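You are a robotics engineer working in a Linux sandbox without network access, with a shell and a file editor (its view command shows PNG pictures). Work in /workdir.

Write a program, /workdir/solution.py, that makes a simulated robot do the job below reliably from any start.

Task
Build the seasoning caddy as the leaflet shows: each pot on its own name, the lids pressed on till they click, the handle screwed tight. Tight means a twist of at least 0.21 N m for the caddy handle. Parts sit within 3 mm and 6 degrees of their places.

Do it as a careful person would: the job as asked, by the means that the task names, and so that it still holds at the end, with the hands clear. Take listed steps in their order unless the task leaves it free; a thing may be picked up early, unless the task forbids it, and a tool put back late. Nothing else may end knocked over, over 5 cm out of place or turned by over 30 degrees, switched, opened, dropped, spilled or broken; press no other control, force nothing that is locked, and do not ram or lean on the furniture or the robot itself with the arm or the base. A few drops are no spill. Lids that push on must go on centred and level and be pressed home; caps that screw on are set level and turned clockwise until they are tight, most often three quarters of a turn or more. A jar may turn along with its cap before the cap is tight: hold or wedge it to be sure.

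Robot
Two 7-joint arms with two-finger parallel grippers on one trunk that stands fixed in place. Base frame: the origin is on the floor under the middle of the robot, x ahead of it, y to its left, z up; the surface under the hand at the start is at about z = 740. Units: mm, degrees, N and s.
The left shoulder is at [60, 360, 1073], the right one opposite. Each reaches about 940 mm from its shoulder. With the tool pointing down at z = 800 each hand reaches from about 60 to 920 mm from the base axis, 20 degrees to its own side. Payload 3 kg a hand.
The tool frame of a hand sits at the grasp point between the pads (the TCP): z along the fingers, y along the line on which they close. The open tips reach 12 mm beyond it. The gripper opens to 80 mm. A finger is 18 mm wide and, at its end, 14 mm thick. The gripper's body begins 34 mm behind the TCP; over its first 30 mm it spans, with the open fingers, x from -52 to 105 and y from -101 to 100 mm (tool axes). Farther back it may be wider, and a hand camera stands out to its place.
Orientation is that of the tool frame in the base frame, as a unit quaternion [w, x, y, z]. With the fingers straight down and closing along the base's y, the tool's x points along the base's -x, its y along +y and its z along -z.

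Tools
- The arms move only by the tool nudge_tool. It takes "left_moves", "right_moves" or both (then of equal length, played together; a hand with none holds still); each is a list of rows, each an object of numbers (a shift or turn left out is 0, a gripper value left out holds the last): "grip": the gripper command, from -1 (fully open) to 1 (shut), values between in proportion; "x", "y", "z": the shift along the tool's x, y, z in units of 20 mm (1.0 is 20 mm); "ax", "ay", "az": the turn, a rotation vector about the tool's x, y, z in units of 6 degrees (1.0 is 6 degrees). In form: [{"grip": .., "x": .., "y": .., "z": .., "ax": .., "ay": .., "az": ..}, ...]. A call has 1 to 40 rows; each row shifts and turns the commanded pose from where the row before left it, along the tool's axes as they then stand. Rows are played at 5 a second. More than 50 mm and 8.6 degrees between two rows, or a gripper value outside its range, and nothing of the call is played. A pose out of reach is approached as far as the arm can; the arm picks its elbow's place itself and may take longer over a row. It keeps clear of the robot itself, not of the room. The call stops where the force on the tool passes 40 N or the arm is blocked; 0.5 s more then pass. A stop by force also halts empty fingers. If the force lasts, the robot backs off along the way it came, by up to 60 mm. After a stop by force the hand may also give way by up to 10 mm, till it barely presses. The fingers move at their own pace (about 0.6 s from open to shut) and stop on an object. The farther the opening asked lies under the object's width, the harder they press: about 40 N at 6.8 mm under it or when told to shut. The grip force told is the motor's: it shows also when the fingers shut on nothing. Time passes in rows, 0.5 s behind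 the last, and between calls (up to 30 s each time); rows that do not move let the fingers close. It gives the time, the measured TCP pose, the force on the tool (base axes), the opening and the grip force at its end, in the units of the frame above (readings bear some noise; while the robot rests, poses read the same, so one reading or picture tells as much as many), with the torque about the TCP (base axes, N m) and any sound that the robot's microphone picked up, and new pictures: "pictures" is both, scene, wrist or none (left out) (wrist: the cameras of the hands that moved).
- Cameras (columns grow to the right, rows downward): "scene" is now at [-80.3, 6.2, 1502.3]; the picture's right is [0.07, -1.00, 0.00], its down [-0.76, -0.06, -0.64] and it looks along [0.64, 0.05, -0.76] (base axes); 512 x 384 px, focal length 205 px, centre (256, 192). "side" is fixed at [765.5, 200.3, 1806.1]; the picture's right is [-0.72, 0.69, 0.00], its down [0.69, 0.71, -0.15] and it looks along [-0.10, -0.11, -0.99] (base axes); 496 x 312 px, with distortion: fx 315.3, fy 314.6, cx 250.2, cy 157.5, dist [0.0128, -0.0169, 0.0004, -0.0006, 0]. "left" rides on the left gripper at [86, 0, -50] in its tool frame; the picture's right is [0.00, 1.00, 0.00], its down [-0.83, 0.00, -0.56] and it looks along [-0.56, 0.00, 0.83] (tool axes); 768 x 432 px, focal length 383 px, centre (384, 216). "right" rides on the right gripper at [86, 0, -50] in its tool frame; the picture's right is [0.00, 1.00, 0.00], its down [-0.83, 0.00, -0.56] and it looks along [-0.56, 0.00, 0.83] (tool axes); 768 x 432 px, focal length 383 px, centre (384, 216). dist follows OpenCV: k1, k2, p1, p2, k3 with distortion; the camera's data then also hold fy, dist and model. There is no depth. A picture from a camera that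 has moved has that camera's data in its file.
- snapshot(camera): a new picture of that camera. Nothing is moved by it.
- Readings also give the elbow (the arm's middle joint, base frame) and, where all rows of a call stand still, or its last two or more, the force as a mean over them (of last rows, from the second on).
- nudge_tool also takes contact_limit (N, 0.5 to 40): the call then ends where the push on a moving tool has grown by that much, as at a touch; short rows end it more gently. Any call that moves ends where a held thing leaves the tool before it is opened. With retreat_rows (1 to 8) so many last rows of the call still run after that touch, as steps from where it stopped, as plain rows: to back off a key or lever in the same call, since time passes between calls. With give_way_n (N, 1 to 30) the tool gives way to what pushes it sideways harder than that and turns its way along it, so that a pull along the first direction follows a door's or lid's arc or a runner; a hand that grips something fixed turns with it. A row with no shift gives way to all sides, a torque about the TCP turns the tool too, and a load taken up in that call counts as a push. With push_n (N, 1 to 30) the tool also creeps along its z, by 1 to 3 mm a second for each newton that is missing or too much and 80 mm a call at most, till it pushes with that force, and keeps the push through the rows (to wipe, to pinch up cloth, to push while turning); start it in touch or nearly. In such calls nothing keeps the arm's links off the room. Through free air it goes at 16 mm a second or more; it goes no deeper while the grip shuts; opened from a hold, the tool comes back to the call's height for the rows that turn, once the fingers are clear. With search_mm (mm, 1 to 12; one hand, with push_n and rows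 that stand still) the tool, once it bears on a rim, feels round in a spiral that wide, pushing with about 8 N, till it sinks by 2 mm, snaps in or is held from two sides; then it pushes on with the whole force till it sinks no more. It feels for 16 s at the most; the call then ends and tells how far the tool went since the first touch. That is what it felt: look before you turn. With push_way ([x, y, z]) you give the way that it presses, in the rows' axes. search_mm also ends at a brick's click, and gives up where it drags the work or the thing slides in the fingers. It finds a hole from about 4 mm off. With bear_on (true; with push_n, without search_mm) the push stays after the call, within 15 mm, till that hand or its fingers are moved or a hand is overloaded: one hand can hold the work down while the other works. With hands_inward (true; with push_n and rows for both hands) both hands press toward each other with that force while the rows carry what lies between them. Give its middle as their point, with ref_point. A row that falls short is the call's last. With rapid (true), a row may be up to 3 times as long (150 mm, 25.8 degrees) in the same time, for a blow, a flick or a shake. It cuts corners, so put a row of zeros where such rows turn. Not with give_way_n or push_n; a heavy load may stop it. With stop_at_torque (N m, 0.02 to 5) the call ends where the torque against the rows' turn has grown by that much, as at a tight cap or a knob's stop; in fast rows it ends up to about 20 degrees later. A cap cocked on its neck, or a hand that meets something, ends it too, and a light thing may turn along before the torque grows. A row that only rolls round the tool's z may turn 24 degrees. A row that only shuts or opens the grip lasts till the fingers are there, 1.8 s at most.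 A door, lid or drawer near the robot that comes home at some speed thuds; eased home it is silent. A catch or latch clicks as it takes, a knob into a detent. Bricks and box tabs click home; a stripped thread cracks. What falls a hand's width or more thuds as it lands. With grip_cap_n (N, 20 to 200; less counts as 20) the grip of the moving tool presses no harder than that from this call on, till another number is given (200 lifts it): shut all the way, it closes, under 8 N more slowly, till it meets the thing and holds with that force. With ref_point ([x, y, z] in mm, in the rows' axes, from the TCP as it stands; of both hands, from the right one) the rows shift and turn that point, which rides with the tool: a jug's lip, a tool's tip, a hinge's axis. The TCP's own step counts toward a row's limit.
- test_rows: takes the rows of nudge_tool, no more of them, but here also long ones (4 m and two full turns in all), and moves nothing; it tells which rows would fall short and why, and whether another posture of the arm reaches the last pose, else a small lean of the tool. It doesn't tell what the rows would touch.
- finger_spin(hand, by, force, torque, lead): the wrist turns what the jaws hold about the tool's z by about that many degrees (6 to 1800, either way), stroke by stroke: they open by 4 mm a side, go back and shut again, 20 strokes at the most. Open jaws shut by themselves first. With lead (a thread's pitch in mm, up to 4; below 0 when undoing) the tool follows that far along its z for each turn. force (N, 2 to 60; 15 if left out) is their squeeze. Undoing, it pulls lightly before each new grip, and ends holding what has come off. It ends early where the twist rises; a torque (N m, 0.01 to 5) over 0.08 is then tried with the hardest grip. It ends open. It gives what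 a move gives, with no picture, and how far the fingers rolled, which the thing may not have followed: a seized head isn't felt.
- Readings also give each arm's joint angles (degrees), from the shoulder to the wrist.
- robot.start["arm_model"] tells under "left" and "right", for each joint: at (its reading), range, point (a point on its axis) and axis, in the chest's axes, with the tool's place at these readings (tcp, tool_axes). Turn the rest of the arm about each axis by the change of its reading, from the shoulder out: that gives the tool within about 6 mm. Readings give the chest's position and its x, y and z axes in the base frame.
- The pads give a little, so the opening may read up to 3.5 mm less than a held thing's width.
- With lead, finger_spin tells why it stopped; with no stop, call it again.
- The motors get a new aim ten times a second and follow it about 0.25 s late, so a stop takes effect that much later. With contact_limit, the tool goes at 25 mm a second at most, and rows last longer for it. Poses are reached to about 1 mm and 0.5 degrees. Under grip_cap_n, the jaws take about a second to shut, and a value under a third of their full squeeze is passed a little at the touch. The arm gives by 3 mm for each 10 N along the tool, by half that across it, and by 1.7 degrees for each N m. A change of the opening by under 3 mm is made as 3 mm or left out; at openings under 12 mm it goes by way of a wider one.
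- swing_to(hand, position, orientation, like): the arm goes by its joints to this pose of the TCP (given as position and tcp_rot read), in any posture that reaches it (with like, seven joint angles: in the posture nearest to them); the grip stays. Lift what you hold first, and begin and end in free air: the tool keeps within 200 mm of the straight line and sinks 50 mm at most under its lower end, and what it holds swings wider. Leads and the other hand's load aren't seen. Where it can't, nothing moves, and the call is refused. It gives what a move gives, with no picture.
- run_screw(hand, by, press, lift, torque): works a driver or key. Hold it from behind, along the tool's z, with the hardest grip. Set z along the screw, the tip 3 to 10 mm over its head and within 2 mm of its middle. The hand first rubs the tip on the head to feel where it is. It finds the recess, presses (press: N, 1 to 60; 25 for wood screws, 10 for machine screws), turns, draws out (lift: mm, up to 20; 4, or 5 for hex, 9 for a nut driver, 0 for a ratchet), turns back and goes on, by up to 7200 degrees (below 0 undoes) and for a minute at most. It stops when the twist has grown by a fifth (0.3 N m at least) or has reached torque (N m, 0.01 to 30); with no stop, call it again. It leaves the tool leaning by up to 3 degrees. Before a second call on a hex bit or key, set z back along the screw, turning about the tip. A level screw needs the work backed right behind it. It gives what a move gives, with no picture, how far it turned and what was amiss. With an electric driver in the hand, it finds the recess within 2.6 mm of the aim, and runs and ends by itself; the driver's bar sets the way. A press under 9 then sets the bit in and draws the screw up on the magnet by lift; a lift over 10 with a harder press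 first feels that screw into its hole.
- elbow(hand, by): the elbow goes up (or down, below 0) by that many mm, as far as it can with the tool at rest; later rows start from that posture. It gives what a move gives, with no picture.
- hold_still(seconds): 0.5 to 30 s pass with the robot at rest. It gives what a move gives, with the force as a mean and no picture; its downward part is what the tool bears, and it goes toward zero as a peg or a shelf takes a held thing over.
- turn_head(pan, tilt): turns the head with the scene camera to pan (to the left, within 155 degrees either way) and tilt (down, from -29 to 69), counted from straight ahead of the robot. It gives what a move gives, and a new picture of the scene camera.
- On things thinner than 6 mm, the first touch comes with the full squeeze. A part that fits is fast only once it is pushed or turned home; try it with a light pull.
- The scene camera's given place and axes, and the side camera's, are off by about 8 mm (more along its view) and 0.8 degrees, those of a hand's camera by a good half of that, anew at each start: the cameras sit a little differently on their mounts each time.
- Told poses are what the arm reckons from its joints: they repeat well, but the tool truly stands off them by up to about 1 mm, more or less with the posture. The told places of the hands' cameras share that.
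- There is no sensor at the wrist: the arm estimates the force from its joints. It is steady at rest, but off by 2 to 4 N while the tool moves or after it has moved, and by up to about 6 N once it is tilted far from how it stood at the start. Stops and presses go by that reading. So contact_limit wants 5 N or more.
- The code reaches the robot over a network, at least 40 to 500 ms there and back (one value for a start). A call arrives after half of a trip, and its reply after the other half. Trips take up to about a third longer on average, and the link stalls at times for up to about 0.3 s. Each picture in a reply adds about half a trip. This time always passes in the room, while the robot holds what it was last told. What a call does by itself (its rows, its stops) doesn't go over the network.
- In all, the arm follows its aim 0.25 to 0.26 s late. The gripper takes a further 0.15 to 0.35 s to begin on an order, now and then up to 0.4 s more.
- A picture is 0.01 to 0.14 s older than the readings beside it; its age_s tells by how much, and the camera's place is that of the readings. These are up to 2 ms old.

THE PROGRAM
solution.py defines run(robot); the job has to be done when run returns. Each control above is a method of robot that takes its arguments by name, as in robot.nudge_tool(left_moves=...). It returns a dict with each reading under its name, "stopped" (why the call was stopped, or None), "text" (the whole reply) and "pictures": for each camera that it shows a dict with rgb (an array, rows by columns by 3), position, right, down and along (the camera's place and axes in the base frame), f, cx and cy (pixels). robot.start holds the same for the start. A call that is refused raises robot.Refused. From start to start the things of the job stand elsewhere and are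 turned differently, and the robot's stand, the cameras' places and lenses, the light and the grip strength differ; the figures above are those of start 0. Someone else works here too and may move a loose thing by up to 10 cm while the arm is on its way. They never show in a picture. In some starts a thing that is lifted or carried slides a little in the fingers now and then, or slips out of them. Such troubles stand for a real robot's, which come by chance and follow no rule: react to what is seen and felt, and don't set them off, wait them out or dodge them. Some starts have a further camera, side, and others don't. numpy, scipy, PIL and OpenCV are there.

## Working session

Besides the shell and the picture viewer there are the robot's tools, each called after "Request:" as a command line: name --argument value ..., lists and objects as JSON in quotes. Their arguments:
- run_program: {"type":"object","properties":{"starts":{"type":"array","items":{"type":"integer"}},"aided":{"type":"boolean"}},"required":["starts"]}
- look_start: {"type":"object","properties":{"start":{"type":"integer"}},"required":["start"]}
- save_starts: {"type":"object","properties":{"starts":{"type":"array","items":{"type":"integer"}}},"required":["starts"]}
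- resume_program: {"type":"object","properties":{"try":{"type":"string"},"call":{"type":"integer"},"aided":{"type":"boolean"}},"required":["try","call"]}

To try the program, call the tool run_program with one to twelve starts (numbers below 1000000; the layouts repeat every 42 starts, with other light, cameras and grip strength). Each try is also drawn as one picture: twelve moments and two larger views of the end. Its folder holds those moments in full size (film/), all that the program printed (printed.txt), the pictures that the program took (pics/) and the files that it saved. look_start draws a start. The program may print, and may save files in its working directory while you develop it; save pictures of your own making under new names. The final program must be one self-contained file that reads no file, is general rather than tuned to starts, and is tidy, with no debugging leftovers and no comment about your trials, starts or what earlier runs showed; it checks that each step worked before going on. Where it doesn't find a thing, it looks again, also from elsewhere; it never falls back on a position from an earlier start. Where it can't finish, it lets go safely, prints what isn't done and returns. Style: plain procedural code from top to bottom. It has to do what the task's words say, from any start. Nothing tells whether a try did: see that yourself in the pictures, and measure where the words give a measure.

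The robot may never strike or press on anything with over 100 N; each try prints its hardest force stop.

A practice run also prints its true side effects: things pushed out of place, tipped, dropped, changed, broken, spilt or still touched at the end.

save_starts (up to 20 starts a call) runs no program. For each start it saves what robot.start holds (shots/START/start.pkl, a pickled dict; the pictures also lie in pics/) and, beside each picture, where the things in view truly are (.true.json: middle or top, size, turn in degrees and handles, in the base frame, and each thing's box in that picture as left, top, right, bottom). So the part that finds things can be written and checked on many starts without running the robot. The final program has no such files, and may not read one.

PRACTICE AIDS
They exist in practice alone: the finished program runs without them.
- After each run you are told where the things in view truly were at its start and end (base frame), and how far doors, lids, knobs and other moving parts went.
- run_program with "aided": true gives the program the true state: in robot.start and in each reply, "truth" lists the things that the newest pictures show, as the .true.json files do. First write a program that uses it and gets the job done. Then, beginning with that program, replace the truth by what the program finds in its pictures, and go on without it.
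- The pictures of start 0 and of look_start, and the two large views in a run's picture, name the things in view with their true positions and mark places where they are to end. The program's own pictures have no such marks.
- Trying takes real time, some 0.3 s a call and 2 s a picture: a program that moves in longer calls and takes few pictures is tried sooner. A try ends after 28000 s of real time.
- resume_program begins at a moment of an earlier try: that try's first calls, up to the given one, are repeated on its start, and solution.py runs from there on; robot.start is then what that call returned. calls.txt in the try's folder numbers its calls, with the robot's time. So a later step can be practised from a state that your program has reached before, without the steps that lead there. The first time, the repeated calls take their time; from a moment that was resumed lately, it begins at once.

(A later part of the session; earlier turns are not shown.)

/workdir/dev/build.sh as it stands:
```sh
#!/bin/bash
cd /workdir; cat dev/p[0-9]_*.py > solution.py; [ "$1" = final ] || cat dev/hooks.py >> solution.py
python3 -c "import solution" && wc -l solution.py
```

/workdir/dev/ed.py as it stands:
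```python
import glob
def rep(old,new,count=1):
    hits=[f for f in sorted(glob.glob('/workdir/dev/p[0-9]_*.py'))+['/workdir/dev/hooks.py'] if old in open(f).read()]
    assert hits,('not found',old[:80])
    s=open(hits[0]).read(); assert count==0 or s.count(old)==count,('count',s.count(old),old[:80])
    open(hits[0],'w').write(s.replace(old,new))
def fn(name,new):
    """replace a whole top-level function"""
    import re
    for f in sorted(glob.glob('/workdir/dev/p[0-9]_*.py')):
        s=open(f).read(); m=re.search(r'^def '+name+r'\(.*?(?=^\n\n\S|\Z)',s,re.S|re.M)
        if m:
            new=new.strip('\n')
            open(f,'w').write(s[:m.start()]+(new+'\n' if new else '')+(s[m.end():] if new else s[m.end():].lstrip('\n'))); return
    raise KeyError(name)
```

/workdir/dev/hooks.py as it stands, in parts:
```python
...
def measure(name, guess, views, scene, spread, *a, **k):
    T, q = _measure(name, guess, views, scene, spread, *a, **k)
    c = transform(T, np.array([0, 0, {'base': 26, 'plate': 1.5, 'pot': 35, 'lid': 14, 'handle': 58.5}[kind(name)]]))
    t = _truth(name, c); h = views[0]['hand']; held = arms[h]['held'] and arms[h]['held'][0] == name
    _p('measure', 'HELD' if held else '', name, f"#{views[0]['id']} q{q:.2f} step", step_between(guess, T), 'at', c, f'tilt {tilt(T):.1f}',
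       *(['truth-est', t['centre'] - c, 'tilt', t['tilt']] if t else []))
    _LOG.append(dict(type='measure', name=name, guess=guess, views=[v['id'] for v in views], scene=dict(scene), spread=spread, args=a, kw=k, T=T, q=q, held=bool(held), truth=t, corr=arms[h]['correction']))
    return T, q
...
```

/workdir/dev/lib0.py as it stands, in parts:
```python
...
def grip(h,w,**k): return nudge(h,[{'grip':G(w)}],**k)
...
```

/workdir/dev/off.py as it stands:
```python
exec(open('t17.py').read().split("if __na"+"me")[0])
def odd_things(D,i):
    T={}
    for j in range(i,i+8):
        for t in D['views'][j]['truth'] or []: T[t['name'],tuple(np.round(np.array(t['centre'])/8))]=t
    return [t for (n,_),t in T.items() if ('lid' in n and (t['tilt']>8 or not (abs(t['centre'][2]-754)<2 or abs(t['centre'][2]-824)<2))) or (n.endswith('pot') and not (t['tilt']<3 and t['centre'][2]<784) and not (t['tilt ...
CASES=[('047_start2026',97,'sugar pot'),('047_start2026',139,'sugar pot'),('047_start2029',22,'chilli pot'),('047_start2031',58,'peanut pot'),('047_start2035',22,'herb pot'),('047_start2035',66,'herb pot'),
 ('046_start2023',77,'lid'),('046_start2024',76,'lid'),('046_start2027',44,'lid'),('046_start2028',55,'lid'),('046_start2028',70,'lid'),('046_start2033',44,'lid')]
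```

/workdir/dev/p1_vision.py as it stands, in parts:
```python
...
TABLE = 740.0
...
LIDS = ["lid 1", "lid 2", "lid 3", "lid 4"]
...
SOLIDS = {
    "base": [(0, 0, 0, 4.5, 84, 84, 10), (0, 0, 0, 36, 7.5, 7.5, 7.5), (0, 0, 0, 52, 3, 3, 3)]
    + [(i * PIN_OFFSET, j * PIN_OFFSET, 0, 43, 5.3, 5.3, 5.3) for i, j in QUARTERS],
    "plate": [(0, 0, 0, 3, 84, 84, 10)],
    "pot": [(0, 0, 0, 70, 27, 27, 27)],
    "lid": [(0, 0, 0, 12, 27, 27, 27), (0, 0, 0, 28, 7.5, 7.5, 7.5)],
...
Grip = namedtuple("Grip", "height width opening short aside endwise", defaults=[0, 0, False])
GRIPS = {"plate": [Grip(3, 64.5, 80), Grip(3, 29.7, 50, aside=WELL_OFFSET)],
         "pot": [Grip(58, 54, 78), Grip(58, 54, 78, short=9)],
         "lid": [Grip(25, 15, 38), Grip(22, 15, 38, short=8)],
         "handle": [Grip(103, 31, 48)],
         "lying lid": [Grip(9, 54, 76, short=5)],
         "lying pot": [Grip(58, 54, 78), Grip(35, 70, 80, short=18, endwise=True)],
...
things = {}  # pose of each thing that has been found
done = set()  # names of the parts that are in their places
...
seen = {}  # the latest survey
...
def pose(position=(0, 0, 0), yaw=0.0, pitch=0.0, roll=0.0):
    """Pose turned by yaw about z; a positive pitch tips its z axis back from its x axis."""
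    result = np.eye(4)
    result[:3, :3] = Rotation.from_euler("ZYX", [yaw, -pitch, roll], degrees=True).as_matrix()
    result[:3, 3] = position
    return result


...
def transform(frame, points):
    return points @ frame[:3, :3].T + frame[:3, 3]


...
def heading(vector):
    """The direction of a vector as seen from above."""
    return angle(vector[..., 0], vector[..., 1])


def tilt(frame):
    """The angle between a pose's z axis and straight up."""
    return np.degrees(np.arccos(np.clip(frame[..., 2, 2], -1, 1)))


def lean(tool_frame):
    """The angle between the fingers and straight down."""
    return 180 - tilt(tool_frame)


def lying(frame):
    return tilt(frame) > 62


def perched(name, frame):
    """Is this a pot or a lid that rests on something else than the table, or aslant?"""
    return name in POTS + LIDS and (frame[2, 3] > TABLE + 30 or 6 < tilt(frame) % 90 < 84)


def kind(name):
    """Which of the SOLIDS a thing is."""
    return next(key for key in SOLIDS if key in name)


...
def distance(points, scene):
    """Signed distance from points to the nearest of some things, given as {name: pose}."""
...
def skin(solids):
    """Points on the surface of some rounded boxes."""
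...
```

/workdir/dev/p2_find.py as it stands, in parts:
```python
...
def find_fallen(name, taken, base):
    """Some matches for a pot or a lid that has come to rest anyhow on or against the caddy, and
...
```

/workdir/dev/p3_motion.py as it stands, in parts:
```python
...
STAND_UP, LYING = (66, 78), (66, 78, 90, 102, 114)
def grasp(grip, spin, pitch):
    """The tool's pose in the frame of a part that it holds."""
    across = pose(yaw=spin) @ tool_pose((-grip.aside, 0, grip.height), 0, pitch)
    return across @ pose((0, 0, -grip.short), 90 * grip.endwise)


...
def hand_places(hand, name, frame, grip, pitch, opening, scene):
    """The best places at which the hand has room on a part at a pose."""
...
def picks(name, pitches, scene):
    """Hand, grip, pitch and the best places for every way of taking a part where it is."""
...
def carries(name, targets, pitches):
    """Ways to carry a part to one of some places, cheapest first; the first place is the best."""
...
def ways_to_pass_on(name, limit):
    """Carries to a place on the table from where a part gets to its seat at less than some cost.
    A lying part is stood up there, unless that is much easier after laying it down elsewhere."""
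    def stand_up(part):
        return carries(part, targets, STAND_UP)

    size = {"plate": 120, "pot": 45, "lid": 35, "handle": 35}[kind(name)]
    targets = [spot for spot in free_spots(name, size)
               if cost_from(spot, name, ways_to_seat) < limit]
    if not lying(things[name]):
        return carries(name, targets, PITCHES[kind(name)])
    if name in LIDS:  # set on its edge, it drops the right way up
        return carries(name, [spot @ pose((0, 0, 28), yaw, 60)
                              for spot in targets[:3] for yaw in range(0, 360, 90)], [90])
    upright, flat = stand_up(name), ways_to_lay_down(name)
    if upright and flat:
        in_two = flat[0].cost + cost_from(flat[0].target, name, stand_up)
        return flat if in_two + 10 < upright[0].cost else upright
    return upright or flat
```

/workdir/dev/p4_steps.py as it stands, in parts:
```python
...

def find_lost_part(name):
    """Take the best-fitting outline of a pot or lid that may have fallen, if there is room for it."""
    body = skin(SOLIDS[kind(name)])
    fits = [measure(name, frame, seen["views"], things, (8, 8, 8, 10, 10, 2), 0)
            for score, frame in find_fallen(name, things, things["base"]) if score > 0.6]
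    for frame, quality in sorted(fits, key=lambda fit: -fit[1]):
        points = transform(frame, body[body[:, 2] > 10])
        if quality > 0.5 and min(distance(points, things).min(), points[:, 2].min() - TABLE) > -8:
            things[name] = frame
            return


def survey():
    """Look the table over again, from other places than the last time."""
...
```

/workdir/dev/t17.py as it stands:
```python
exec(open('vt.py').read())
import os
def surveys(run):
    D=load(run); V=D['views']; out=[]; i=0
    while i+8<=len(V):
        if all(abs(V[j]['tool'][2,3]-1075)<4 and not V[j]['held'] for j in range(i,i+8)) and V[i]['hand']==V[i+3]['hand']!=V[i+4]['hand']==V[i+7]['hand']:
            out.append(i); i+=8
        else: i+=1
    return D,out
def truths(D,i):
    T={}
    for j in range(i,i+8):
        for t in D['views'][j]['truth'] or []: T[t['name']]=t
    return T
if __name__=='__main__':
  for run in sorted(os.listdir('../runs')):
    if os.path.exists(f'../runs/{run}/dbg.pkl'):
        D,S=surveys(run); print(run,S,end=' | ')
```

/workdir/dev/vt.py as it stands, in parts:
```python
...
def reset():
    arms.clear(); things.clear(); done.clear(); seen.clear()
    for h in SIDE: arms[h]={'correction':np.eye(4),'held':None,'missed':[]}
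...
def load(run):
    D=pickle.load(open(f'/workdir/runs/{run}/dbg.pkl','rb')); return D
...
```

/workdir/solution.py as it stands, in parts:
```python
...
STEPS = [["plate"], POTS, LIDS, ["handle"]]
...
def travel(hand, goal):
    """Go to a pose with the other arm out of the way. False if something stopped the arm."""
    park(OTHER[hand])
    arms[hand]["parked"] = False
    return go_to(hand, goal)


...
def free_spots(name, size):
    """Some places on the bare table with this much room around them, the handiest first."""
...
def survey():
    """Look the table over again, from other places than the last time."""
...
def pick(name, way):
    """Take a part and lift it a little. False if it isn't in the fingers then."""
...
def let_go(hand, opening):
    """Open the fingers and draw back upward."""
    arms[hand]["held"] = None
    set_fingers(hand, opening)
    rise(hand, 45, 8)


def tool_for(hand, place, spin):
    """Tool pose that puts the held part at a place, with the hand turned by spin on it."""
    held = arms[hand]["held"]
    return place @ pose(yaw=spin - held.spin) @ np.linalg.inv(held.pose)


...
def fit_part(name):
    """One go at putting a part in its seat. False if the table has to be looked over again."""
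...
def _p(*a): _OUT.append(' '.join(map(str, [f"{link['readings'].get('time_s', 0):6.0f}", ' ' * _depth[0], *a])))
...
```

Request:
run_program --starts '[2036,2037,2038,2039,2040,2041]' --aided true

```text
start 2036: the program ran to its end; ended at 1275 s after 564 calls; force stops 0; side effects: none; picture: runs/048_start2036/film.png
truly, at the start (base frame, mm): caddy base middle [670.0, 80.0, 766.0], turned -90.0 degrees; caddy well plate middle [815.0, -266.0, 741.0], turned 10.0 degrees; chilli seasoning pot middle [848.0, 369.0, 775.0], turned -102.0 degrees; sugar seasoning pot middle [604.0, 296.0, 775.0], turned -114.0 degrees; peanut seasoning pot middle [498.0, 27.0, 775.0], turned -65.0 degrees; herb seasoning pot middle [718.0, 258.0, 775.0], turned 30.0 degrees; seasoning pot lid middle [690.0, 341.0, 754.0], turned 84.0 degrees; seasoning pot lid middle [479.0, 139.0, 754.0], turned 47.0 degrees; seasoning pot lid middle [790.0, -100.0, 754.0], turned 19.0 degrees; seasoning pot lid middle [801.0, 7.0, 754.0], turned -164.0 degrees; caddy handle middle [612.0, -17.0, 754.0], turned -89.0 degrees; wooden plate rest middle [607.0, -174.0, 747.0], turned -100.0 degrees; wooden peg stand middle [620.0, -305.0, 751.0], turned -90.0 degrees; caddy leaflet middle [950.0, 62.0, 873.0], turned -90.0 degrees
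truly, at the end (base frame, mm): caddy base middle [670.0, 80.0, 766.0], turned -90.0 degrees; caddy well plate middle [669.0, 80.0, 777.0], turned 90.0 degrees; chilli seasoning pot middle [627.0, 123.0, 782.0], turned -123.0 degrees; sugar seasoning pot middle [627.0, 39.0, 782.0], turned -178.0 degrees; peanut seasoning pot middle [711.0, 122.0, 782.0], turned -48.0 degrees; herb seasoning pot middle [762.0, 272.0, 775.0], turned -39.0 degrees; seasoning pot lid middle [690.0, 341.0, 754.0], turned 84.0 degrees; seasoning pot lid middle [479.0, 139.0, 754.0], turned 47.0 degrees; seasoning pot lid middle [790.0, -100.0, 754.0], turned 19.0 degrees; seasoning pot lid middle [540.0, -162.0, 754.0], turned -109.0 degrees; caddy handle middle [612.0, -19.0, 754.0], turned -89.0 degrees; wooden peg stand middle [620.0, -305.0, 751.0], turned -90.0 degrees; wooden plate rest middle [607.0, -174.0, 747.0], turned -100.0 degrees
Not done: herb pot, lid 1, lid 2, lid 3, lid 4, handle
cpu 373 views 168 time 1274.7 done 4 elbow 189 surveys 11 626 slip sugar pot [606. 297. 902.] DROP herb  DROP sugar

start 2037: the program ran to its end; ended at 2151 s after 1290 calls; force stops 5, the hardest at 45 N; side effects: none; picture: runs/048_start2037/film.png
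truly, at the start (base frame, mm): caddy base middle [668.0, 122.0, 766.0], turned -90.0 degrees; caddy well plate middle [425.0, -10.0, 741.0], turned 61.0 degrees; chilli seasoning pot middle [720.0, 341.0, 775.0], turned 104.0 degrees; sugar seasoning pot middle [801.0, 202.0, 775.0], turned 96.0 degrees; peanut seasoning pot middle [545.0, 407.0, 775.0], turned 161.0 degrees; herb seasoning pot middle [759.0, 441.0, 775.0], turned -4.0 degrees; seasoning pot lid middle [463.0, 162.0, 754.0], turned -109.0 degrees; seasoning pot lid middle [592.0, 283.0, 754.0], turned -66.0 degrees; seasoning pot lid middle [876.0, -152.0, 754.0], turned 4.0 degrees; seasoning pot lid middle [734.0, -307.0, 754.0], turned 119.0 degrees; caddy handle middle [796.0, -54.0, 754.0], turned 4.0 degrees; wooden plate rest middle [630.0, -120.0, 747.0], turned -90.0 degrees; wooden peg stand middle [620.0, -255.0, 751.0], turned -90.0 degrees; caddy leaflet middle [948.0, 124.0, 873.0], turned -90.0 degrees
truly, at the end (base frame, mm): caddy base middle [667.0, 121.0, 766.0], turned -90.0 degrees; caddy well plate middle [667.0, 122.0, 777.0], turned 90.0 degrees; chilli seasoning pot middle [625.0, 162.0, 782.0], turned 134.0 degrees; sugar seasoning pot middle [625.0, 80.0, 782.0], turned 133.0 degrees; peanut seasoning pot middle [709.0, 165.0, 783.0], turned 76.0 degrees; herb seasoning pot middle [708.0, 93.0, 803.0], turned -26.0 degrees; seasoning pot lid middle [704.0, 126.0, 828.0], turned -126.0 degrees; seasoning pot lid middle [702.0, 177.0, 817.0], turned 148.0 degrees; seasoning pot lid middle [625.0, 80.0, 824.0], turned 91.0 degrees; seasoning pot lid middle [625.0, 162.0, 824.0], turned 133.0 degrees; caddy handle middle [796.0, -54.0, 754.0], turned 4.0 degrees;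 wooden peg stand middle [620.0, -255.0, 751.0], turned -90.0 degrees
Not done: lid 2, handle
cpu 653 views 252 time 2150.8 done 8 elbow 124 surveys 14 863 slip lid 2 [ 735. -306.  835.] 1031 slip lid 2 [708. 163. 873.] 2045 5 (left hand): the force on the tool passed its limit at 44 N (the readings 2049 3 (left hand): the force on the tool passed its limit at 45 N (the readings 2053 3 (left hand): the force on the tool passed its limit at 40 N (the readings DROP sugar DROP chill DROP lid 2 DROP lid 4

start 2038: the program ran to its end; ended at 1579 s after 821 calls; force stops 0; side effects: none; picture: runs/048_start2038/film.png
truly, at the start (base frame, mm): caddy base middle [566.0, -102.0, 766.0], turned 9.0 degrees; caddy well plate middle [623.0, -318.0, 755.0], turned -92.0 degrees; chilli seasoning pot middle [767.0, -18.0, 775.0], turned 177.0 degrees; sugar seasoning pot middle [689.0, 108.0, 775.0], turned 92.0 degrees; peanut seasoning pot middle [796.0, 209.0, 775.0], turned 43.0 degrees; herb seasoning pot middle [565.0, 194.0, 775.0], turned -67.0 degrees; seasoning pot lid middle [611.0, 95.0, 754.0], turned -74.0 degrees; seasoning pot lid middle [466.0, 125.0, 754.0], turned 6.0 degrees; seasoning pot lid middle [770.0, -144.0, 754.0], turned -108.0 degrees; seasoning pot lid middle [747.0, -479.0, 754.0], turned -135.0 degrees; caddy handle middle [687.0, -549.0, 754.0], turned -36.0 degrees; wooden plate rest middle [623.0, -318.0, 747.0], turned -92.0 degrees; wooden peg stand middle [620.0, -455.0, 751.0], turned -90.0 degrees
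truly, at the end (base frame, mm): caddy base middle [566.0, -102.0, 766.0], turned 9.0 degrees; caddy well plate middle [566.0, -103.0, 777.0], turned -81.0 degrees; chilli seasoning pot middle [531.0, -151.0, 782.0], turned 175.0 degrees; sugar seasoning pot middle [615.0, -138.0, 782.0], turned 67.0 degrees; peanut seasoning pot middle [519.0, -67.0, 782.0], turned 12.0 degrees; herb seasoning pot middle [601.0, -55.0, 782.0], turned -52.0 degrees; seasoning pot lid middle [615.0, -138.0, 824.0], turned -92.0 degrees; seasoning pot lid middle [466.0, 125.0, 754.0], turned 6.0 degrees; seasoning pot lid middle [601.0, -55.0, 824.0], turned -95.0 degrees; seasoning pot lid middle [590.0, -336.0, 755.0], turned 133.0 degrees; caddy handle middle [687.0, -549.0, 754.0], turned -36.0 degrees; wooden peg stand middle [620.0, -455.0, 751.0], turned -90.0 degrees; wooden plate rest middle [633.0, -325.0, 747.0], turned -94.0 degrees
Not done: lid 2, lid 3, handle
cpu 667 views 224 time 1579.0 done 7 elbow 300 surveys 15 868 thud DROP sugar DROP herb  DROP lid 3

start 2039: the program ran to its end; ended at 1593 s after 729 calls; force stops 0; side effects: none; picture: runs/048_start2039/film.png
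truly, at the start (base frame, mm): caddy base middle [801.0, 42.0, 766.0], turned -84.0 degrees; caddy well plate middle [684.0, -168.0, 755.0], turned -89.0 degrees; chilli seasoning pot middle [607.0, 78.0, 775.0], turned -10.0 degrees; sugar seasoning pot middle [757.0, 261.0, 775.0], turned 80.0 degrees; peanut seasoning pot middle [716.0, 437.0, 775.0], turned 157.0 degrees; herb seasoning pot middle [640.0, 180.0, 775.0], turned 88.0 degrees; seasoning pot lid middle [511.0, 29.0, 754.0], turned 148.0 degrees; seasoning pot lid middle [831.0, 362.0, 754.0], turned -48.0 degrees; seasoning pot lid middle [607.0, -22.0, 754.0], turned -22.0 degrees; seasoning pot lid middle [848.0, -231.0, 754.0], turned 159.0 degrees; caddy handle middle [799.0, -276.0, 754.0], turned 94.0 degrees; wooden plate rest middle [684.0, -168.0, 747.0], turned -89.0 degrees; wooden peg stand middle [715.0, -350.0, 751.0], turned -71.0 degrees
truly, at the end (base frame, mm): caddy base middle [801.0, 42.0, 766.0], turned -84.0 degrees; caddy well plate middle [801.0, 42.0, 777.0], turned -84.0 degrees; chilli seasoning pot middle [754.0, 79.0, 782.0], turned -36.0 degrees; sugar seasoning pot middle [763.0, -5.0, 782.0], turned 136.0 degrees; peanut seasoning pot middle [838.0, 89.0, 782.0], turned -170.0 degrees; herb seasoning pot middle [847.0, 3.0, 782.0], turned -61.0 degrees; seasoning pot lid middle [511.0, 29.0, 754.0], turned 148.0 degrees; seasoning pot lid middle [831.0, 48.0, 806.0], turned 8.0 degrees; seasoning pot lid middle [607.0, -22.0, 754.0], turned -22.0 degrees; seasoning pot lid middle [848.0, -231.0, 754.0], turned 159.0 degrees; caddy handle middle [799.0, -276.0, 754.0], turned 94.0 degrees; wooden plate rest middle [685.0, -169.0, 747.0], turned -90.0 degrees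; caddy leaflet middle [1004.0, 80.0, 873.0], turned -90.0 degrees; wooden peg stand middle [715.0, -350.0, 751.0], turned -71.0 degrees
Not done: lid 1, lid 2, lid 3, lid 4, handle
cpu 627 views 207 time 1592.8 done 5 elbow 184 surveys 14 DROP herb  DROP chill DROP lid 1

start 2040: the program ran to its end; ended at 1164 s after 688 calls; force stops 0; side effects: none; picture: runs/048_start2040/film.png
truly, at the start (base frame, mm): caddy base middle [650.0, -77.0, 766.0], turned -88.0 degrees; caddy well plate middle [577.0, -275.0, 755.0], turned -2.0 degrees; chilli seasoning pot middle [789.0, 237.0, 775.0], turned -71.0 degrees; sugar seasoning pot middle [631.0, 91.0, 775.0], turned -40.0 degrees; peanut seasoning pot middle [672.0, 195.0, 775.0], turned -169.0 degrees; herb seasoning pot middle [492.0, 33.0, 775.0], turned 14.0 degrees; seasoning pot lid middle [562.0, 267.0, 754.0], turned -119.0 degrees; seasoning pot lid middle [489.0, 174.0, 754.0], turned -37.0 degrees; seasoning pot lid middle [792.0, -108.0, 754.0], turned -41.0 degrees; seasoning pot lid middle [853.0, -300.0, 754.0], turned 56.0 degrees; caddy handle middle [624.0, -499.0, 754.0], turned -37.0 degrees; wooden plate rest middle [630.0, -270.0, 747.0], turned -90.0 degrees; wooden peg stand middle [599.0, -431.0, 751.0], turned -85.0 degrees
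truly, at the end (base frame, mm): caddy base middle [649.0, -77.0, 766.0], turned -88.0 degrees; caddy well plate middle [650.0, -77.0, 777.0], turned 2.0 degrees; chilli seasoning pot middle [607.0, -35.0, 782.0], turned -97.0 degrees; sugar seasoning pot middle [609.0, -121.0, 782.0], turned -25.0 degrees; peanut seasoning pot middle [690.0, -33.0, 782.0], turned 141.0 degrees; herb seasoning pot middle [693.0, -117.0, 782.0], turned -63.0 degrees; seasoning pot lid middle [609.0, -121.0, 824.0], turned -149.0 degrees; seasoning pot lid middle [693.0, -117.0, 824.0], turned -67.0 degrees; seasoning pot lid middle [690.0, -33.0, 824.0], turned -128.0 degrees; seasoning pot lid middle [607.0, -35.0, 824.0], turned 66.0 degrees; caddy handle middle [624.0, -499.0, 754.0], turned -37.0 degrees; wooden peg stand middle [599.0, -431.0, 751.0], turned -85.0 degrees; wooden plate rest middle [631.0, -271.0, 747.0], turned -90.0 degrees
Not done: handle
cpu 239 views 136 time 1163.7 done 9 elbow 279 surveys 8 754 thud DROP herb  DROP peanu DROP lid 1 DROP lid 2

start 2041: the program ran to its end; ended at 1859 s after 822 calls; force stops 0; side effects: none; picture: runs/048_start2041/film.png
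truly, at the start (base frame, mm): caddy base middle [670.0, 30.0, 766.0], turned -90.0 degrees; caddy well plate middle [735.0, -157.0, 751.0], turned 87.0 degrees; chilli seasoning pot middle [747.0, 200.0, 775.0], turned -81.0 degrees; sugar seasoning pot middle [544.0, 336.0, 775.0], turned 18.0 degrees; peanut seasoning pot middle [495.0, 159.0, 775.0], turned -80.0 degrees; herb seasoning pot middle [726.0, 359.0, 775.0], turned 160.0 degrees; seasoning pot lid middle [609.0, 207.0, 754.0], turned -169.0 degrees; seasoning pot lid middle [643.0, 358.0, 754.0], turned 166.0 degrees; seasoning pot lid middle [502.0, -115.0, 754.0], turned 137.0 degrees; seasoning pot lid middle [805.0, 25.0, 754.0], turned 51.0 degrees; caddy handle middle [449.0, -325.0, 754.0], turned -101.0 degrees; wooden plate rest middle [630.0, -220.0, 747.0], turned -90.0 degrees; wooden peg stand middle [461.0, -268.0, 751.0], turned -51.0 degrees
truly, at the end (base frame, mm): caddy base middle [668.0, 32.0, 766.0], turned -90.0 degrees; caddy well plate middle [668.0, 32.0, 777.0], turned 90.0 degrees; chilli seasoning pot middle [627.0, 73.0, 782.0], turned -99.0 degrees; sugar seasoning pot middle [626.0, -11.0, 782.0], turned -52.0 degrees; peanut seasoning pot middle [709.0, 74.0, 782.0], turned -8.0 degrees; herb seasoning pot middle [710.0, -11.0, 782.0], turned 129.0 degrees; seasoning pot lid middle [622.0, 264.0, 754.0], turned 160.0 degrees; seasoning pot lid middle [568.0, 169.0, 755.0], turned 108.0 degrees; seasoning pot lid middle [596.0, -69.0, 767.0], turned 177.0 degrees; seasoning pot lid middle [419.0, 80.0, 754.0], turned 143.0 degrees; caddy handle middle [449.0, -325.0, 754.0], turned -101.0 degrees; wooden peg stand middle [461.0, -268.0, 751.0], turned -51.0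 degrees; wooden plate rest middle [629.0, -220.0, 747.0], turned -90.0 degrees
Not done: lid 1, lid 2, lid 3, lid 4, handle
cpu 1046 views 224 time 1859.2 done 5 elbow 246 surveys 15 DROP peanu DROP sugar DROP lid 1 DROP lid 2
```

```bash
cd /workdir; cat > dev/tr.sh <<'E'
#!/bin/bash
# tr.sh RUN from to : condensed trace
grep -v -e swing -e "'hand'" -e ELBOW -e "measure HELD" -e "< find_l" -e "< find_st" -e "find_in_seat" -e "tick_off" -e "measure  handle" -e "grip_cap_n" /workdir/runs/$1/trace.txt | awk -v a=$2 -v b=$3 '$1>=a && $1<=b' | cut -c1-${4:-190}
E
chmod +x dev/tr.sh; grep -e DROP -e "> fit_part" -e "< fit_part" -e "> pass_on" -e "> find_lost" runs/048_start2036/trace.txt | cut -c1-140 | head -70
```

```text
    82  > pass_on lid 3 ((48.54 left (25 15 38 0 0 False) 10 -25.36 <[ 540. -160.  740.] y0.0 t0.0> 27.71) (52.70 left (25 15 38 0 0 False) 
   149  > fit_part plate
   209  < fit_part = True
   209  > fit_part peanut pot
   267  < fit_part = True
   267  > fit_part herb pot
   303    DROP herb pot 116
   306  < fit_part = False
   370   > find_lost_part herb pot
   370  > fit_part herb pot
   370  < fit_part = False
   449   > find_lost_part herb pot
   449  > fit_part herb pot
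   449  < fit_part = False
   527   > find_lost_part herb pot
   527  > fit_part chilli pot
   596  < fit_part = True
   596  > fit_part sugar pot
   630    DROP sugar pot 136
   634  < fit_part = False
   698   > find_lost_part herb pot
   698  > fit_part sugar pot
   774  < fit_part = True
   774  > fit_part herb pot
   774  < fit_part = False
   848   > find_lost_part herb pot
   848  > fit_part herb pot
   848  < fit_part = False
   927   > find_lost_part herb pot
   927  > fit_part herb pot
   927  < fit_part = False
  1009   > find_lost_part herb pot
  1009  > fit_part herb pot
  1009  < fit_part = False
  1091   > find_lost_part herb pot
  1091  > fit_part herb pot
  1091  < fit_part = False
  1174   > find_lost_part herb pot
  1174  > fit_part herb pot
  1174  < fit_part = False
  1255   > find_lost_part herb pot
```

```bash
cd /workdir; dev/tr.sh 048_start2036 303 371 230 | grep -v "measure  lid" | head -24; grep "find_standing_pot herb" runs/048_start2036/trace.txt | cut -c1-200 | head -4; cd dev; python3 - <<'E'
exec(open('off.py').read())
D,S=surveys('048_start2036'); print(S)
for s in S[:3]:
    print([ (t['centre'],t['tilt']) for j in range(s,s+8) for t in D['views'][j]['truth'] if 'herb' in t['name']][:1])
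E
```

```text
   303    DROP herb pot 116
   303   < insert = False
   304     . l 1 -0.95  [715.3 154.4 902.5] F [-0.7, 1.1, -0.5] M -0.06 gap 79.0 0.0  
   306  < fit_part = False
   306  > survey
   307     . l 1 -1.0  [714.9 154.5 947.5] F [-1.2, 0.2, -1.4] M -0.03 gap 79.0 0.1  
   322     . r 1 -1.0  [ 399.9 -400.3 1075. ] F [-0.1, 0.2, 0.0] M -0.03 gap 80.1 0.1  
   336   measure  plate #28 q0.78 step [ 0.5 -0.5 -0.   0.   0.   0.2] at [670.2  81.2 777.5] tilt 0.0 truth-est [-1.2 -1.2 -0.5] tilt 0
   336   measure  chilli pot #28 q0.97 step [-2.9 -2.3 -0.   0.  -0.   0. ] at [849.6 370.2 775. ] tilt 0.0 truth-est [-1.6 -1.2  0. ] tilt 0
   336   measure  sugar pot #28 q0.92 step [ 0.6  1.8 -0.3 -0.   0.  -0. ] at [605.6 296.8 774.7] tilt 0.0 truth-est [-1.6 -0.8  0.3] tilt 0
   370   > find_lost_part herb pot
   370    < find_fallen herb pot = ((0.53 <[702.   41.1 770.7] y-72.0 t40.0>) (0.52 <[737.5  40.  737.2] y0.0 t30.0>) (0.52 <[727.9  31.5 734.6] y-30.0 t20.0>) (0.51 <[706.7  65.8 767.5] y116.6 t90.0>) (0.51 <[736.   27.9 734.7] y
   370  < survey = None
   370  > fit_part herb pot
   370  < fit_part = False
   370  > survey
    82  < find_standing_pot herb pot = ((1.03 <[722.5 260.  740. ] y0.0 t0.0>) (0.51 <[697.5 257.5 740. ] y0.0 t0.0>) (0.49 <[742.5 275.  740. ] y0.0 t0.0>))
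   336   < find_standing_pot herb pot = ((0.58 <[760.  272.5 740. ] y0.0 t0.0>) (0.54 <[785. 275. 740.] y0.0 t0.0>) (0.50 <[760.  297.5 740. ] y0.0 t0.0>))
   415   < find_standing_pot herb pot = ((0.57 <[760.  272.5 740. ] y0.0 t0.0>) (0.55 <[785. 270. 740.] y0.0 t0.0>) (0.51 <[775. 295. 740.] y0.0 t0.0>))
   495   < find_standing_pot herb pot = ((0.61 <[760.  272.5 740. ] y0.0 t0.0>) (0.58 <[785. 260. 740.] y0.0 t0.0>) (0.53 <[787.5 285.  740. ] y0.0 t0.0>))
[0, 28, 41, 54, 73, 90, 103, 116, 129, 142, 155]
[([718.0, 258.0, 775.0], 0)]
[([762.0, 272.0, 775.0], 180)]
[([762.0, 272.0, 775.0], 180)]
```

```bash
cd /workdir; cat > dev/t34.py <<'E'
exec(open('off.py').read())
for run in sys.argv[1:]:
    D,S=surveys(run); last=None
    for i in S:
        odd=sorted((t['name'][:6],*np.round(t['centre']).astype(int).tolist(),t['tilt']) for t in odd_things(D,i))
        if odd!=last: print(run,i,odd)
        last=odd
E
cd dev; python3 t34.py 048_start20{37,38,39,40,41}; cd ..; for r in 2038 2041; do echo $r; grep -e DROP -e "> fit_part" -e "< fit_part" -e "> pass_on" -e "< pick" -e "< set_down" -e "< locate" runs/048_start$r/trace.txt | awk '$1>600' | cut -c1-150 | head -42; done
```

```text
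048_start2037 0 []
048_start2037 30 [('sugar ', 612, 74, 802, 62)]
048_start2037 45 []
048_start2037 59 [('chilli', 615, 152, 802, 53)]
048_start2037 75 []
048_start2037 93 [('season', 715, 156, 818, 150)]
048_start2037 109 [('season', 709, 162, 817, 180)]
048_start2037 129 [('season', 703, 175, 839, 30), ('season', 710, 156, 818, 150)]
048_start2037 140 [('season', 712, 153, 818, 149)]
048_start2037 155 [('season', 601, 73, 831, 0), ('season', 712, 153, 818, 149)]
048_start2037 171 [('season', 712, 153, 818, 149)]
048_start2037 196 [('season', 703, 146, 817, 180)]
048_start2037 217 [('season', 702, 147, 817, 180)]
048_start2037 239 [('herb s', 708, 93, 803, 54), ('season', 702, 177, 817, 178), ('season', 704, 126, 828, 54)]
048_start2038 0 []
048_start2038 22 [('sugar ', 630, -83, 814, 0)]
048_start2038 38 []
048_start2038 52 [('herb s', 595, -33, 814, 0)]
048_start2038 68 []
048_start2038 107 [('season', 590, -336, 755, 137)]
048_start2039 0 []
048_start2039 22 [('herb s', 764, 70, 801, 63)]
048_start2039 38 []
048_start2039 60 [('chilli', 739, 77, 814, 0)]
048_start2039 76 []
048_start2039 90 [('season', 831, 48, 806, 65)]
048_start2040 0 []
048_start2040 24 [('herb s', 647, -151, 806, 90)]
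048_start2040 39 []
048_start2040 53 [('peanut', 689, -11, 814, 0)]
048_start2040 69 []
048_start2040 105 [('season', 685, -15, 831, 0)]
048_start2040 116 []
048_start2041 0 []
048_start2041 66 [('season', 596, -68, 767, 81)]
048_start2041 107 [('season', 568, 169, 755, 137), ('season', 596, -69, 767, 82)]
2038
   609   < pick = True
   632  < fit_part = True
   632  > fit_part peanut pot
   646    < locate left = True
   658   < pick = True
   683  < fit_part = True
   683  > fit_part herb pot
   700    < locate right = True
   712   < pick = True
   734  < fit_part = True
   734  > fit_part lid 4
   747    < locate right = True
   759   < pick = True
   788  < fit_part = True
   788  > fit_part lid 1
   801    < locate right = True
   812   < pick = True
   840  < fit_part = True
   840  > fit_part lid 3
   848    < locate right = True
   860   < pick = True
   870    DROP lid 3 32
   874  < fit_part = False
   916  > fit_part lid 3
   916   > pass_on lid 3 ()
   916  < fit_part = False
   993  > fit_part lid 3
   993   > pass_on lid 3 ()
   993  < fit_part = False
  1074  > fit_part lid 2
  1074   > pass_on lid 2 ()
  1074  < fit_part = False
  1152  > fit_part lid 2
  1152   > pass_on lid 2 ()
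  1152  < fit_part = False
  1230  > fit_part lid 2
  1230   > pass_on lid 2 ()
  1230  < fit_part = False
  1312  > fit_part lid 3
  1312   > pass_on lid 3 ()
  1312  < fit_part = False
  1392  > fit_part lid 3
2041
   618    < set_down = True
   618  < fit_part = True
   618  > fit_part sugar pot
   632    < locate left = True
   645   < pick = True
   670  < fit_part = True
   670  > fit_part peanut pot
   684    < locate left = True
   698   < pick = True
   726  < fit_part = True
   726  > fit_part lid 1
   739    < locate left = True
   752   < pick = True
   761    DROP lid 1 128
   764  < fit_part = False
   818  > fit_part lid 1
   818   > pass_on lid 1 ()
   818  < fit_part = False
   905  > fit_part lid 1
   905   > pass_on lid 1 ()
   905  < fit_part = False
   994  > fit_part lid 2
  1033    < locate left = True
  1046   < pick = True
  1057    DROP lid 2 48
  1060  < fit_part = False
  1120  > fit_part lid 2
  1120   > pass_on lid 2 ()
  1120  < fit_part = False
  1208  > fit_part lid 2
  1208   > pass_on lid 2 ()
  1208  < fit_part = False
  1301  > fit_part lid 4
  1301   > pass_on lid 4 ()
  1301  < fit_part = False
  1386  > fit_part lid 4
  1386   > pass_on lid 4 ()
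  1386  < fit_part = False
  1471  > fit_part lid 4
  1471   > pass_on lid 4 ()
  1471  < fit_part = False
  1558  > fit_part lid 3
```

```bash
cd /workdir/dev; cat > t35.py <<'E'
exec(open('off.py').read())
for run,s in [('048_start2038',107),('048_start2041',66),('048_start2041',107),('048_start2039',90)]:
    reset(); D=load(run); d=D['views'][s+13]; use(D,range(s,s+13)); done.update(d['done']); things.update(d['things'])
    for name in LIDS:
        if name in things and name not in done and perched(name,things[name]):
            T=things[name]; print(run,s,name,transform(T,np.array([0,0,14.])),round(tilt(T)),'yaw',heading(T[:2,2]))
            for p in (66,78,90,102,114): print('  ',p,[(h,pt,[(round(x.cost),round(x.lean)) for x in pl]) for h,g,pt,pl in picks(name,[p],things)])
    print({n:(T[:3,3].round(),round(tilt(T))) for n,T in things.items() if n in LIDS and n not in done})
spot=pose((520,100,740)); g=GRIPS['lying lid'][0]
for z in (28,34):
  for tl in (52,60):
    for p in (90,-90): print(z,tl,p,[[ (round(x.cost),round(x.lean)) for x in hand_places('left','lid 1',spot@pose((0,0,z),yaw,tl),g,p,64,{})][:1] for yaw in range(0,360,90)])
E
python3 t35.py
```

```text
048_start2038 107 lid 3 [ 590.76 -335.8   753.13] 139 yaw -15.065105048987345
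   66 []
   78 []
   90 [('right', 90, [(125, 49)])]
   102 [('right', 102, [(103, 37), (116, 38)])]
   114 [('right', 114, [(60, 31), (84, 25)])]
{'lid 2': (array([466., 125., 741.]), 0), 'lid 3': (array([ 582., -333.,  764.]), 139)}
048_start2041 66 lid 1 [594.84 -68.36 766.75] 84 yaw -91.18214615439841
   66 [('left', 66, [(36, 18), (58, 21)]), ('right', 66, [(75, 18)]), ('right', -66, [(45, 21), (52, 18)])]
   78 [('right', -78, [(35, 6), (47, 13)])]
   90 []
   102 []
   114 []
{'lid 2': (array([621., 264., 740.]), 0), 'lid 3': (array([418.,  80., 740.]), 0), 'lid 1': (array([595., -54., 765.]), 84), 'lid 4': (array([642., 358., 740.]), 0)}
048_start2041 107 lid 2 [567.12 168.2  756.07] 135 yaw -110.65998638862658
   66 []
   78 []
   90 []
   102 []
   114 [('left', 114, [(57, 23)])]
048_start2041 107 lid 4 [567.04 168.52 754.4 ] 139 yaw -110.99444798436116
   66 []
   78 []
   90 []
   102 []
   114 [('left', 114, [(67, 27)])]
{'lid 1': (array([418.,  80., 740.]), 0), 'lid 4': (array([570., 177., 765.]), 139), 'lid 2': (array([571., 177., 766.]), 135), 'lid 3': (array([621., 264., 740.]), 0)}
048_start2039 90 lid 1 [831.72  46.79 806.16] 57 yaw 122.41038444328018
   66 []
   78 []
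   90 []
   102 []
   114 []
{'lid 2': (array([ 847., -232.,  740.]), 0), 'lid 3': (array([607., -23., 740.]), 0), 'lid 1': (array([838.,  37., 799.]), 57), 'lid 4': (array([512.,  28., 740.]), 0)}
28 52 90 [[], [], [], []]
28 52 -90 [[(50, 38)], [(55, 38)], [(72, 41)], [(51, 38)]]
28 60 90 [[], [], [], []]
28 60 -90 [[(36, 30)], [(49, 30)], [(65, 33)], [(38, 30)]]
34 52 90 [[], [], [], []]
34 52 -90 [[(50, 38)], [(55, 38)], [(72, 41)], [(51, 38)]]
34 60 90 [[(58, 30)], [(57, 30)], [], []]
34 60 -90 [[(36, 30)], [(49, 30)], [(65, 33)], [(38, 30)]]
```

```bash
cd /workdir; grep -e DROP -e "> fit_part" -e "< fit_part" -e "> pass_on" -e "< pick" -e "< set_down" -e "< locate" -e "< insert" -e "< press" -e "< lower" -e "stopped in" runs/048_start2037/trace.txt | awk '$1>900' | cut -c1-175 | head -90
```

```text
   915  > fit_part lid 2
   956    < locate right = True
   967   < pick = True
   984    < lower right = 21.13
   993    < lower right = 20.13
   997    < lower right = 19.93
  1001    < lower right = 19.93
  1009    < lower right = 20.05
  1018    < lower right = 20.13
  1022    < lower right = 20.23
  1026    < lower right = 19.93
  1031      . r 8  {'contact_limit': 8} [707.7 162.9 873. ] F [1.7, -1.4, 3.0] M 0.1 gap 0.0 21.2 stopped in row 8 (right hand): the held thing left the tool; the commanded po
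  1031   < insert = False
  1034  < fit_part = False
  1058  > fit_part lid 4
  1058   > pass_on lid 4 ((40.12 left (25 15 38 0 0 False) -20 377.63 <[480.   0. 740.] y0.0 t0.0> -40.60) (40.37 left (25 15 38 0 0 False) -20 377.63 <[440.  60. 740.] y0.0 t
  1091     < locate left = True
  1102    < pick = True
  1118    < set_down = True
  1118  < fit_part = False
  1170  > fit_part lid 4
  1212    < locate right = True
  1223   < pick = True
  1231    DROP lid 4 12.0
  1231   < insert = False
  1233  < fit_part = False
  1281  > fit_part lid 4
  1281   > pass_on lid 4 ((7.59 left (25 15 38 0 0 False) 0 62.43 <[ 540. -120.  740.] y0.0 t0.0> -45.00) (7.97 right (25 15 38 0 0 False) 0 128.97 <[440. 140. 740.] y0.0 t0.0
  1323     < locate left = True
  1334    < pick = True
  1348    < set_down = True
  1348  < fit_part = False
  1399  > fit_part lid 3
  1437    < locate left = True
  1448   < pick = True
  1462    < lower left = 0.96
  1473    < press_home = True
  1473   < insert = True
  1477  < fit_part = True
  1477  > fit_part lid 2
  1490    < locate right = True
  1501   < pick = True
  1515    < lower right = 21.04
  1524    < lower right = 19.94
  1528    < lower right = 19.94
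  1532    < lower right = 19.84
  1541    < lower right = 19.71
  1549    < lower right = 19.00
  1553    < lower right = 19.10
  1557    < lower right = 19.00
  1566    < lower right = 19.00
  1570    < lower right = 18.90
  1574    < lower right = 19.00
  1583    < lower right = 20.44
  1587    < lower right = 20.54
  1591    < lower right = 20.14
  1591   < insert = False
  1608   < set_down = True
  1608  < fit_part = False
  1657  > fit_part lid 2
  1698    < locate right = True
  1709   < pick = True
  1724    < lower right = 20.80
  1732    < lower right = 20.31
  1736    < lower right = 20.41
  1740    < lower right = 20.21
  1749    < lower right = 19.48
  1758    < lower right = 19.53
  1762    < lower right = 19.43
  1766    < lower right = 19.43
  1776    < lower right = 18.50
  1780    < lower right = 18.40
  1784    < lower right = 18.70
  1793    < lower right = 18.22
  1797    < lower right = 18.62
  1801    < lower right = 18.52
  1801   < insert = False
  1818   < set_down = True
  1818  < fit_part = False
  1869  > fit_part lid 2
  1869   > pass_on lid 2 ((119.05 right (25 15 38 0 0 False) 20 44.41 <[480.   0. 740.] y0.0 t0.0> 145.60) (119.70 right (25 15 38 0 0 False) 20 44.41 <[ 540. -120.  740.] y0.
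  1912     < locate right = True
  1923    < pick = True
  1940    < set_down = True
  1940  < fit_part = True
  1940  > fit_part lid 4
  1956    < locate right = True
  1967   < pick = True
  1981    < lower right = 0.78
  1991    < press_home = True
```

```bash
cd /workdir/dev; cat > e64.py <<'E'
from ed import *
rep('''         "lying lid": [Grip(9, 54, 76, short=5)],''','''         "lying lid": [Grip(9, 54, 76, short=4), Grip(6, 11, 36, short=20, endwise=True)],''')
rep("    return tilt(frame) > 62","    return tilt(frame) > 52")
rep('''    if name in LIDS:  # set on its edge, it drops the right way up
        return carries(name, [spot @ pose((0, 0, 28), yaw, 60)
                              for spot in targets[:3] for yaw in range(0, 360, 90)], [90])
''','''    if name in LIDS:  # set aslant on its edge, it drops the right way up
        aslant = [spot @ pose((0, 0, 30), yaw, 60) for spot in targets[:3] for yaw in (0, 90, 270)]
        return carries(name, aslant, (*LYING, 122))
''')
fn('find_lost_part','''
def find_lost_part(name):
    """Take the best-fitting outline of a fallen pot or lid that has room among the other things."""
    body = skin(SOLIDS[kind(name)])
    fits = [measure(name, frame, seen["views"], things, (8, 8, 8, 10, 10, 2), 0)
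            for score, frame in find_fallen(name, things, things["base"]) if score > 0.6]
    for frame, quality in sorted(fits, key=lambda fit: -fit[1]):
        points = transform(frame, body[body[:, 2] > 10])
        room = np.minimum(distance(points, things), points[:, 2] - TABLE)
        if quality > 0.5 and room.min() > -8 and np.median(room) > 2:
            things[name] = frame
            return
''')
E
python3 e64.py; cat > t35.py <<'E'
exec(open('off.py').read())
for run,s in [('048_start2038',107),('048_start2041',66),('048_start2041',107),('048_start2039',90)]:
    reset(); D=load(run); d=D['views'][s+13]; use(D,range(s,s+13)); done.update(d['done']); things.update(d['things'])
    if s==107 and '41' in run: things.pop('lid 4')
    for name in LIDS:
        if name in things and name not in done and perched(name,things[name]):
            T=things[name]; t0=time.time(); W_=ways_to_pass_on(name,150); print(run,s,name,transform(T,np.array([0,0,14.])),round(tilt(T)),len(W_),f'{time.time()-t0:.0f}s')
            shown=set()
            for w in W_:
                if w[1:4] not in shown and len(shown)<4: shown.add(w[1:4]); print('   ',round(w.cost),w.hand,w.grip.endwise,w.pitch,w.target[:3,3],round(heading(w.target[:2,0])),'leans',round(lean(T@grasp(w.grip,w.pick_spin,w.pitch))),round(lean(w.target@grasp(w.grip,w.drop_spin,w.pitch))))
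E
python3 t35.py
```

```text
048_start2038 107 lid 3 [ 590.76 -335.8   753.13] 139 8 19s
    208 right False -122 [ 480. -320.  770.] 0 leans 17 62
    233 right False 90 [ 480. -320.  770.] -90 leans 49 30
048_start2041 66 lid 1 [594.84 -68.36 766.75] 84 84 21s
    53 left False 66 [ 500. -120.  770.] 90 leans 18 6
    54 right False -78 [460. -60. 770.] 90 leans 6 18
    70 right False -66 [460. -60. 770.] 90 leans 21 6
    121 right False 66 [460. -60. 770.] 0 leans 18 6
048_start2041 107 lid 2 [567.12 168.2  756.07] 135 10 18s
    132 right False -122 [460. -40. 770.] 90 leans 13 62
048_start2039 90 lid 1 [831.72  46.79 806.16] 57 0 10s
```

```bash
cd /workdir/dev; cat > e65.py <<'E'
from ed import *
rep('''[Grip(9, 54, 76, short=4), Grip(6, 11, 36, short=20, endwise=True)],''','''[Grip(9, 54, 76, short=4)],''')
E
python3 e65.py; cat > x12.py <<'E'

# ---- practice only: turn lids over on the table and recover them
_rng = np.random.default_rng()
STEPS[:] = [LIDS]
def assemble():
    for k in range(3):
        name = LIDS[k]
        spots = free_spots(name, 70); spots = [spots[i] for i in _rng.permutation(len(spots))[:3]]
        ways = carries(name, [s @ pose((0, 0, 62), _rng.uniform(0, 360), 118) for s in spots for _ in range(3)], [53, 60])
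        if not ways or not pick(name, ways[0]): survey(); continue
        w = ways[0]; travel(w.hand, tool_for(w.hand, w.target, w.drop_spin)); let_go(w.hand, 50); _p('DROP', name)
        survey()
        for go in range(2):
            odd = [n for n in LIDS if n in things and perched(n, things[n])]
            _T.setdefault('tw', []).append(f"[{k} found {sum(n in things for n in LIDS)} odd {[round(tilt(things[n])) for n in odd]}]")
            if not odd: break
            fit_part(odd[0]); survey()
        if not all(n in things and not perched(n, things[n]) for n in LIDS): return
E
./build.sh; cat x12.py >> ../solution.py
```

```text
1775 solution.py
```

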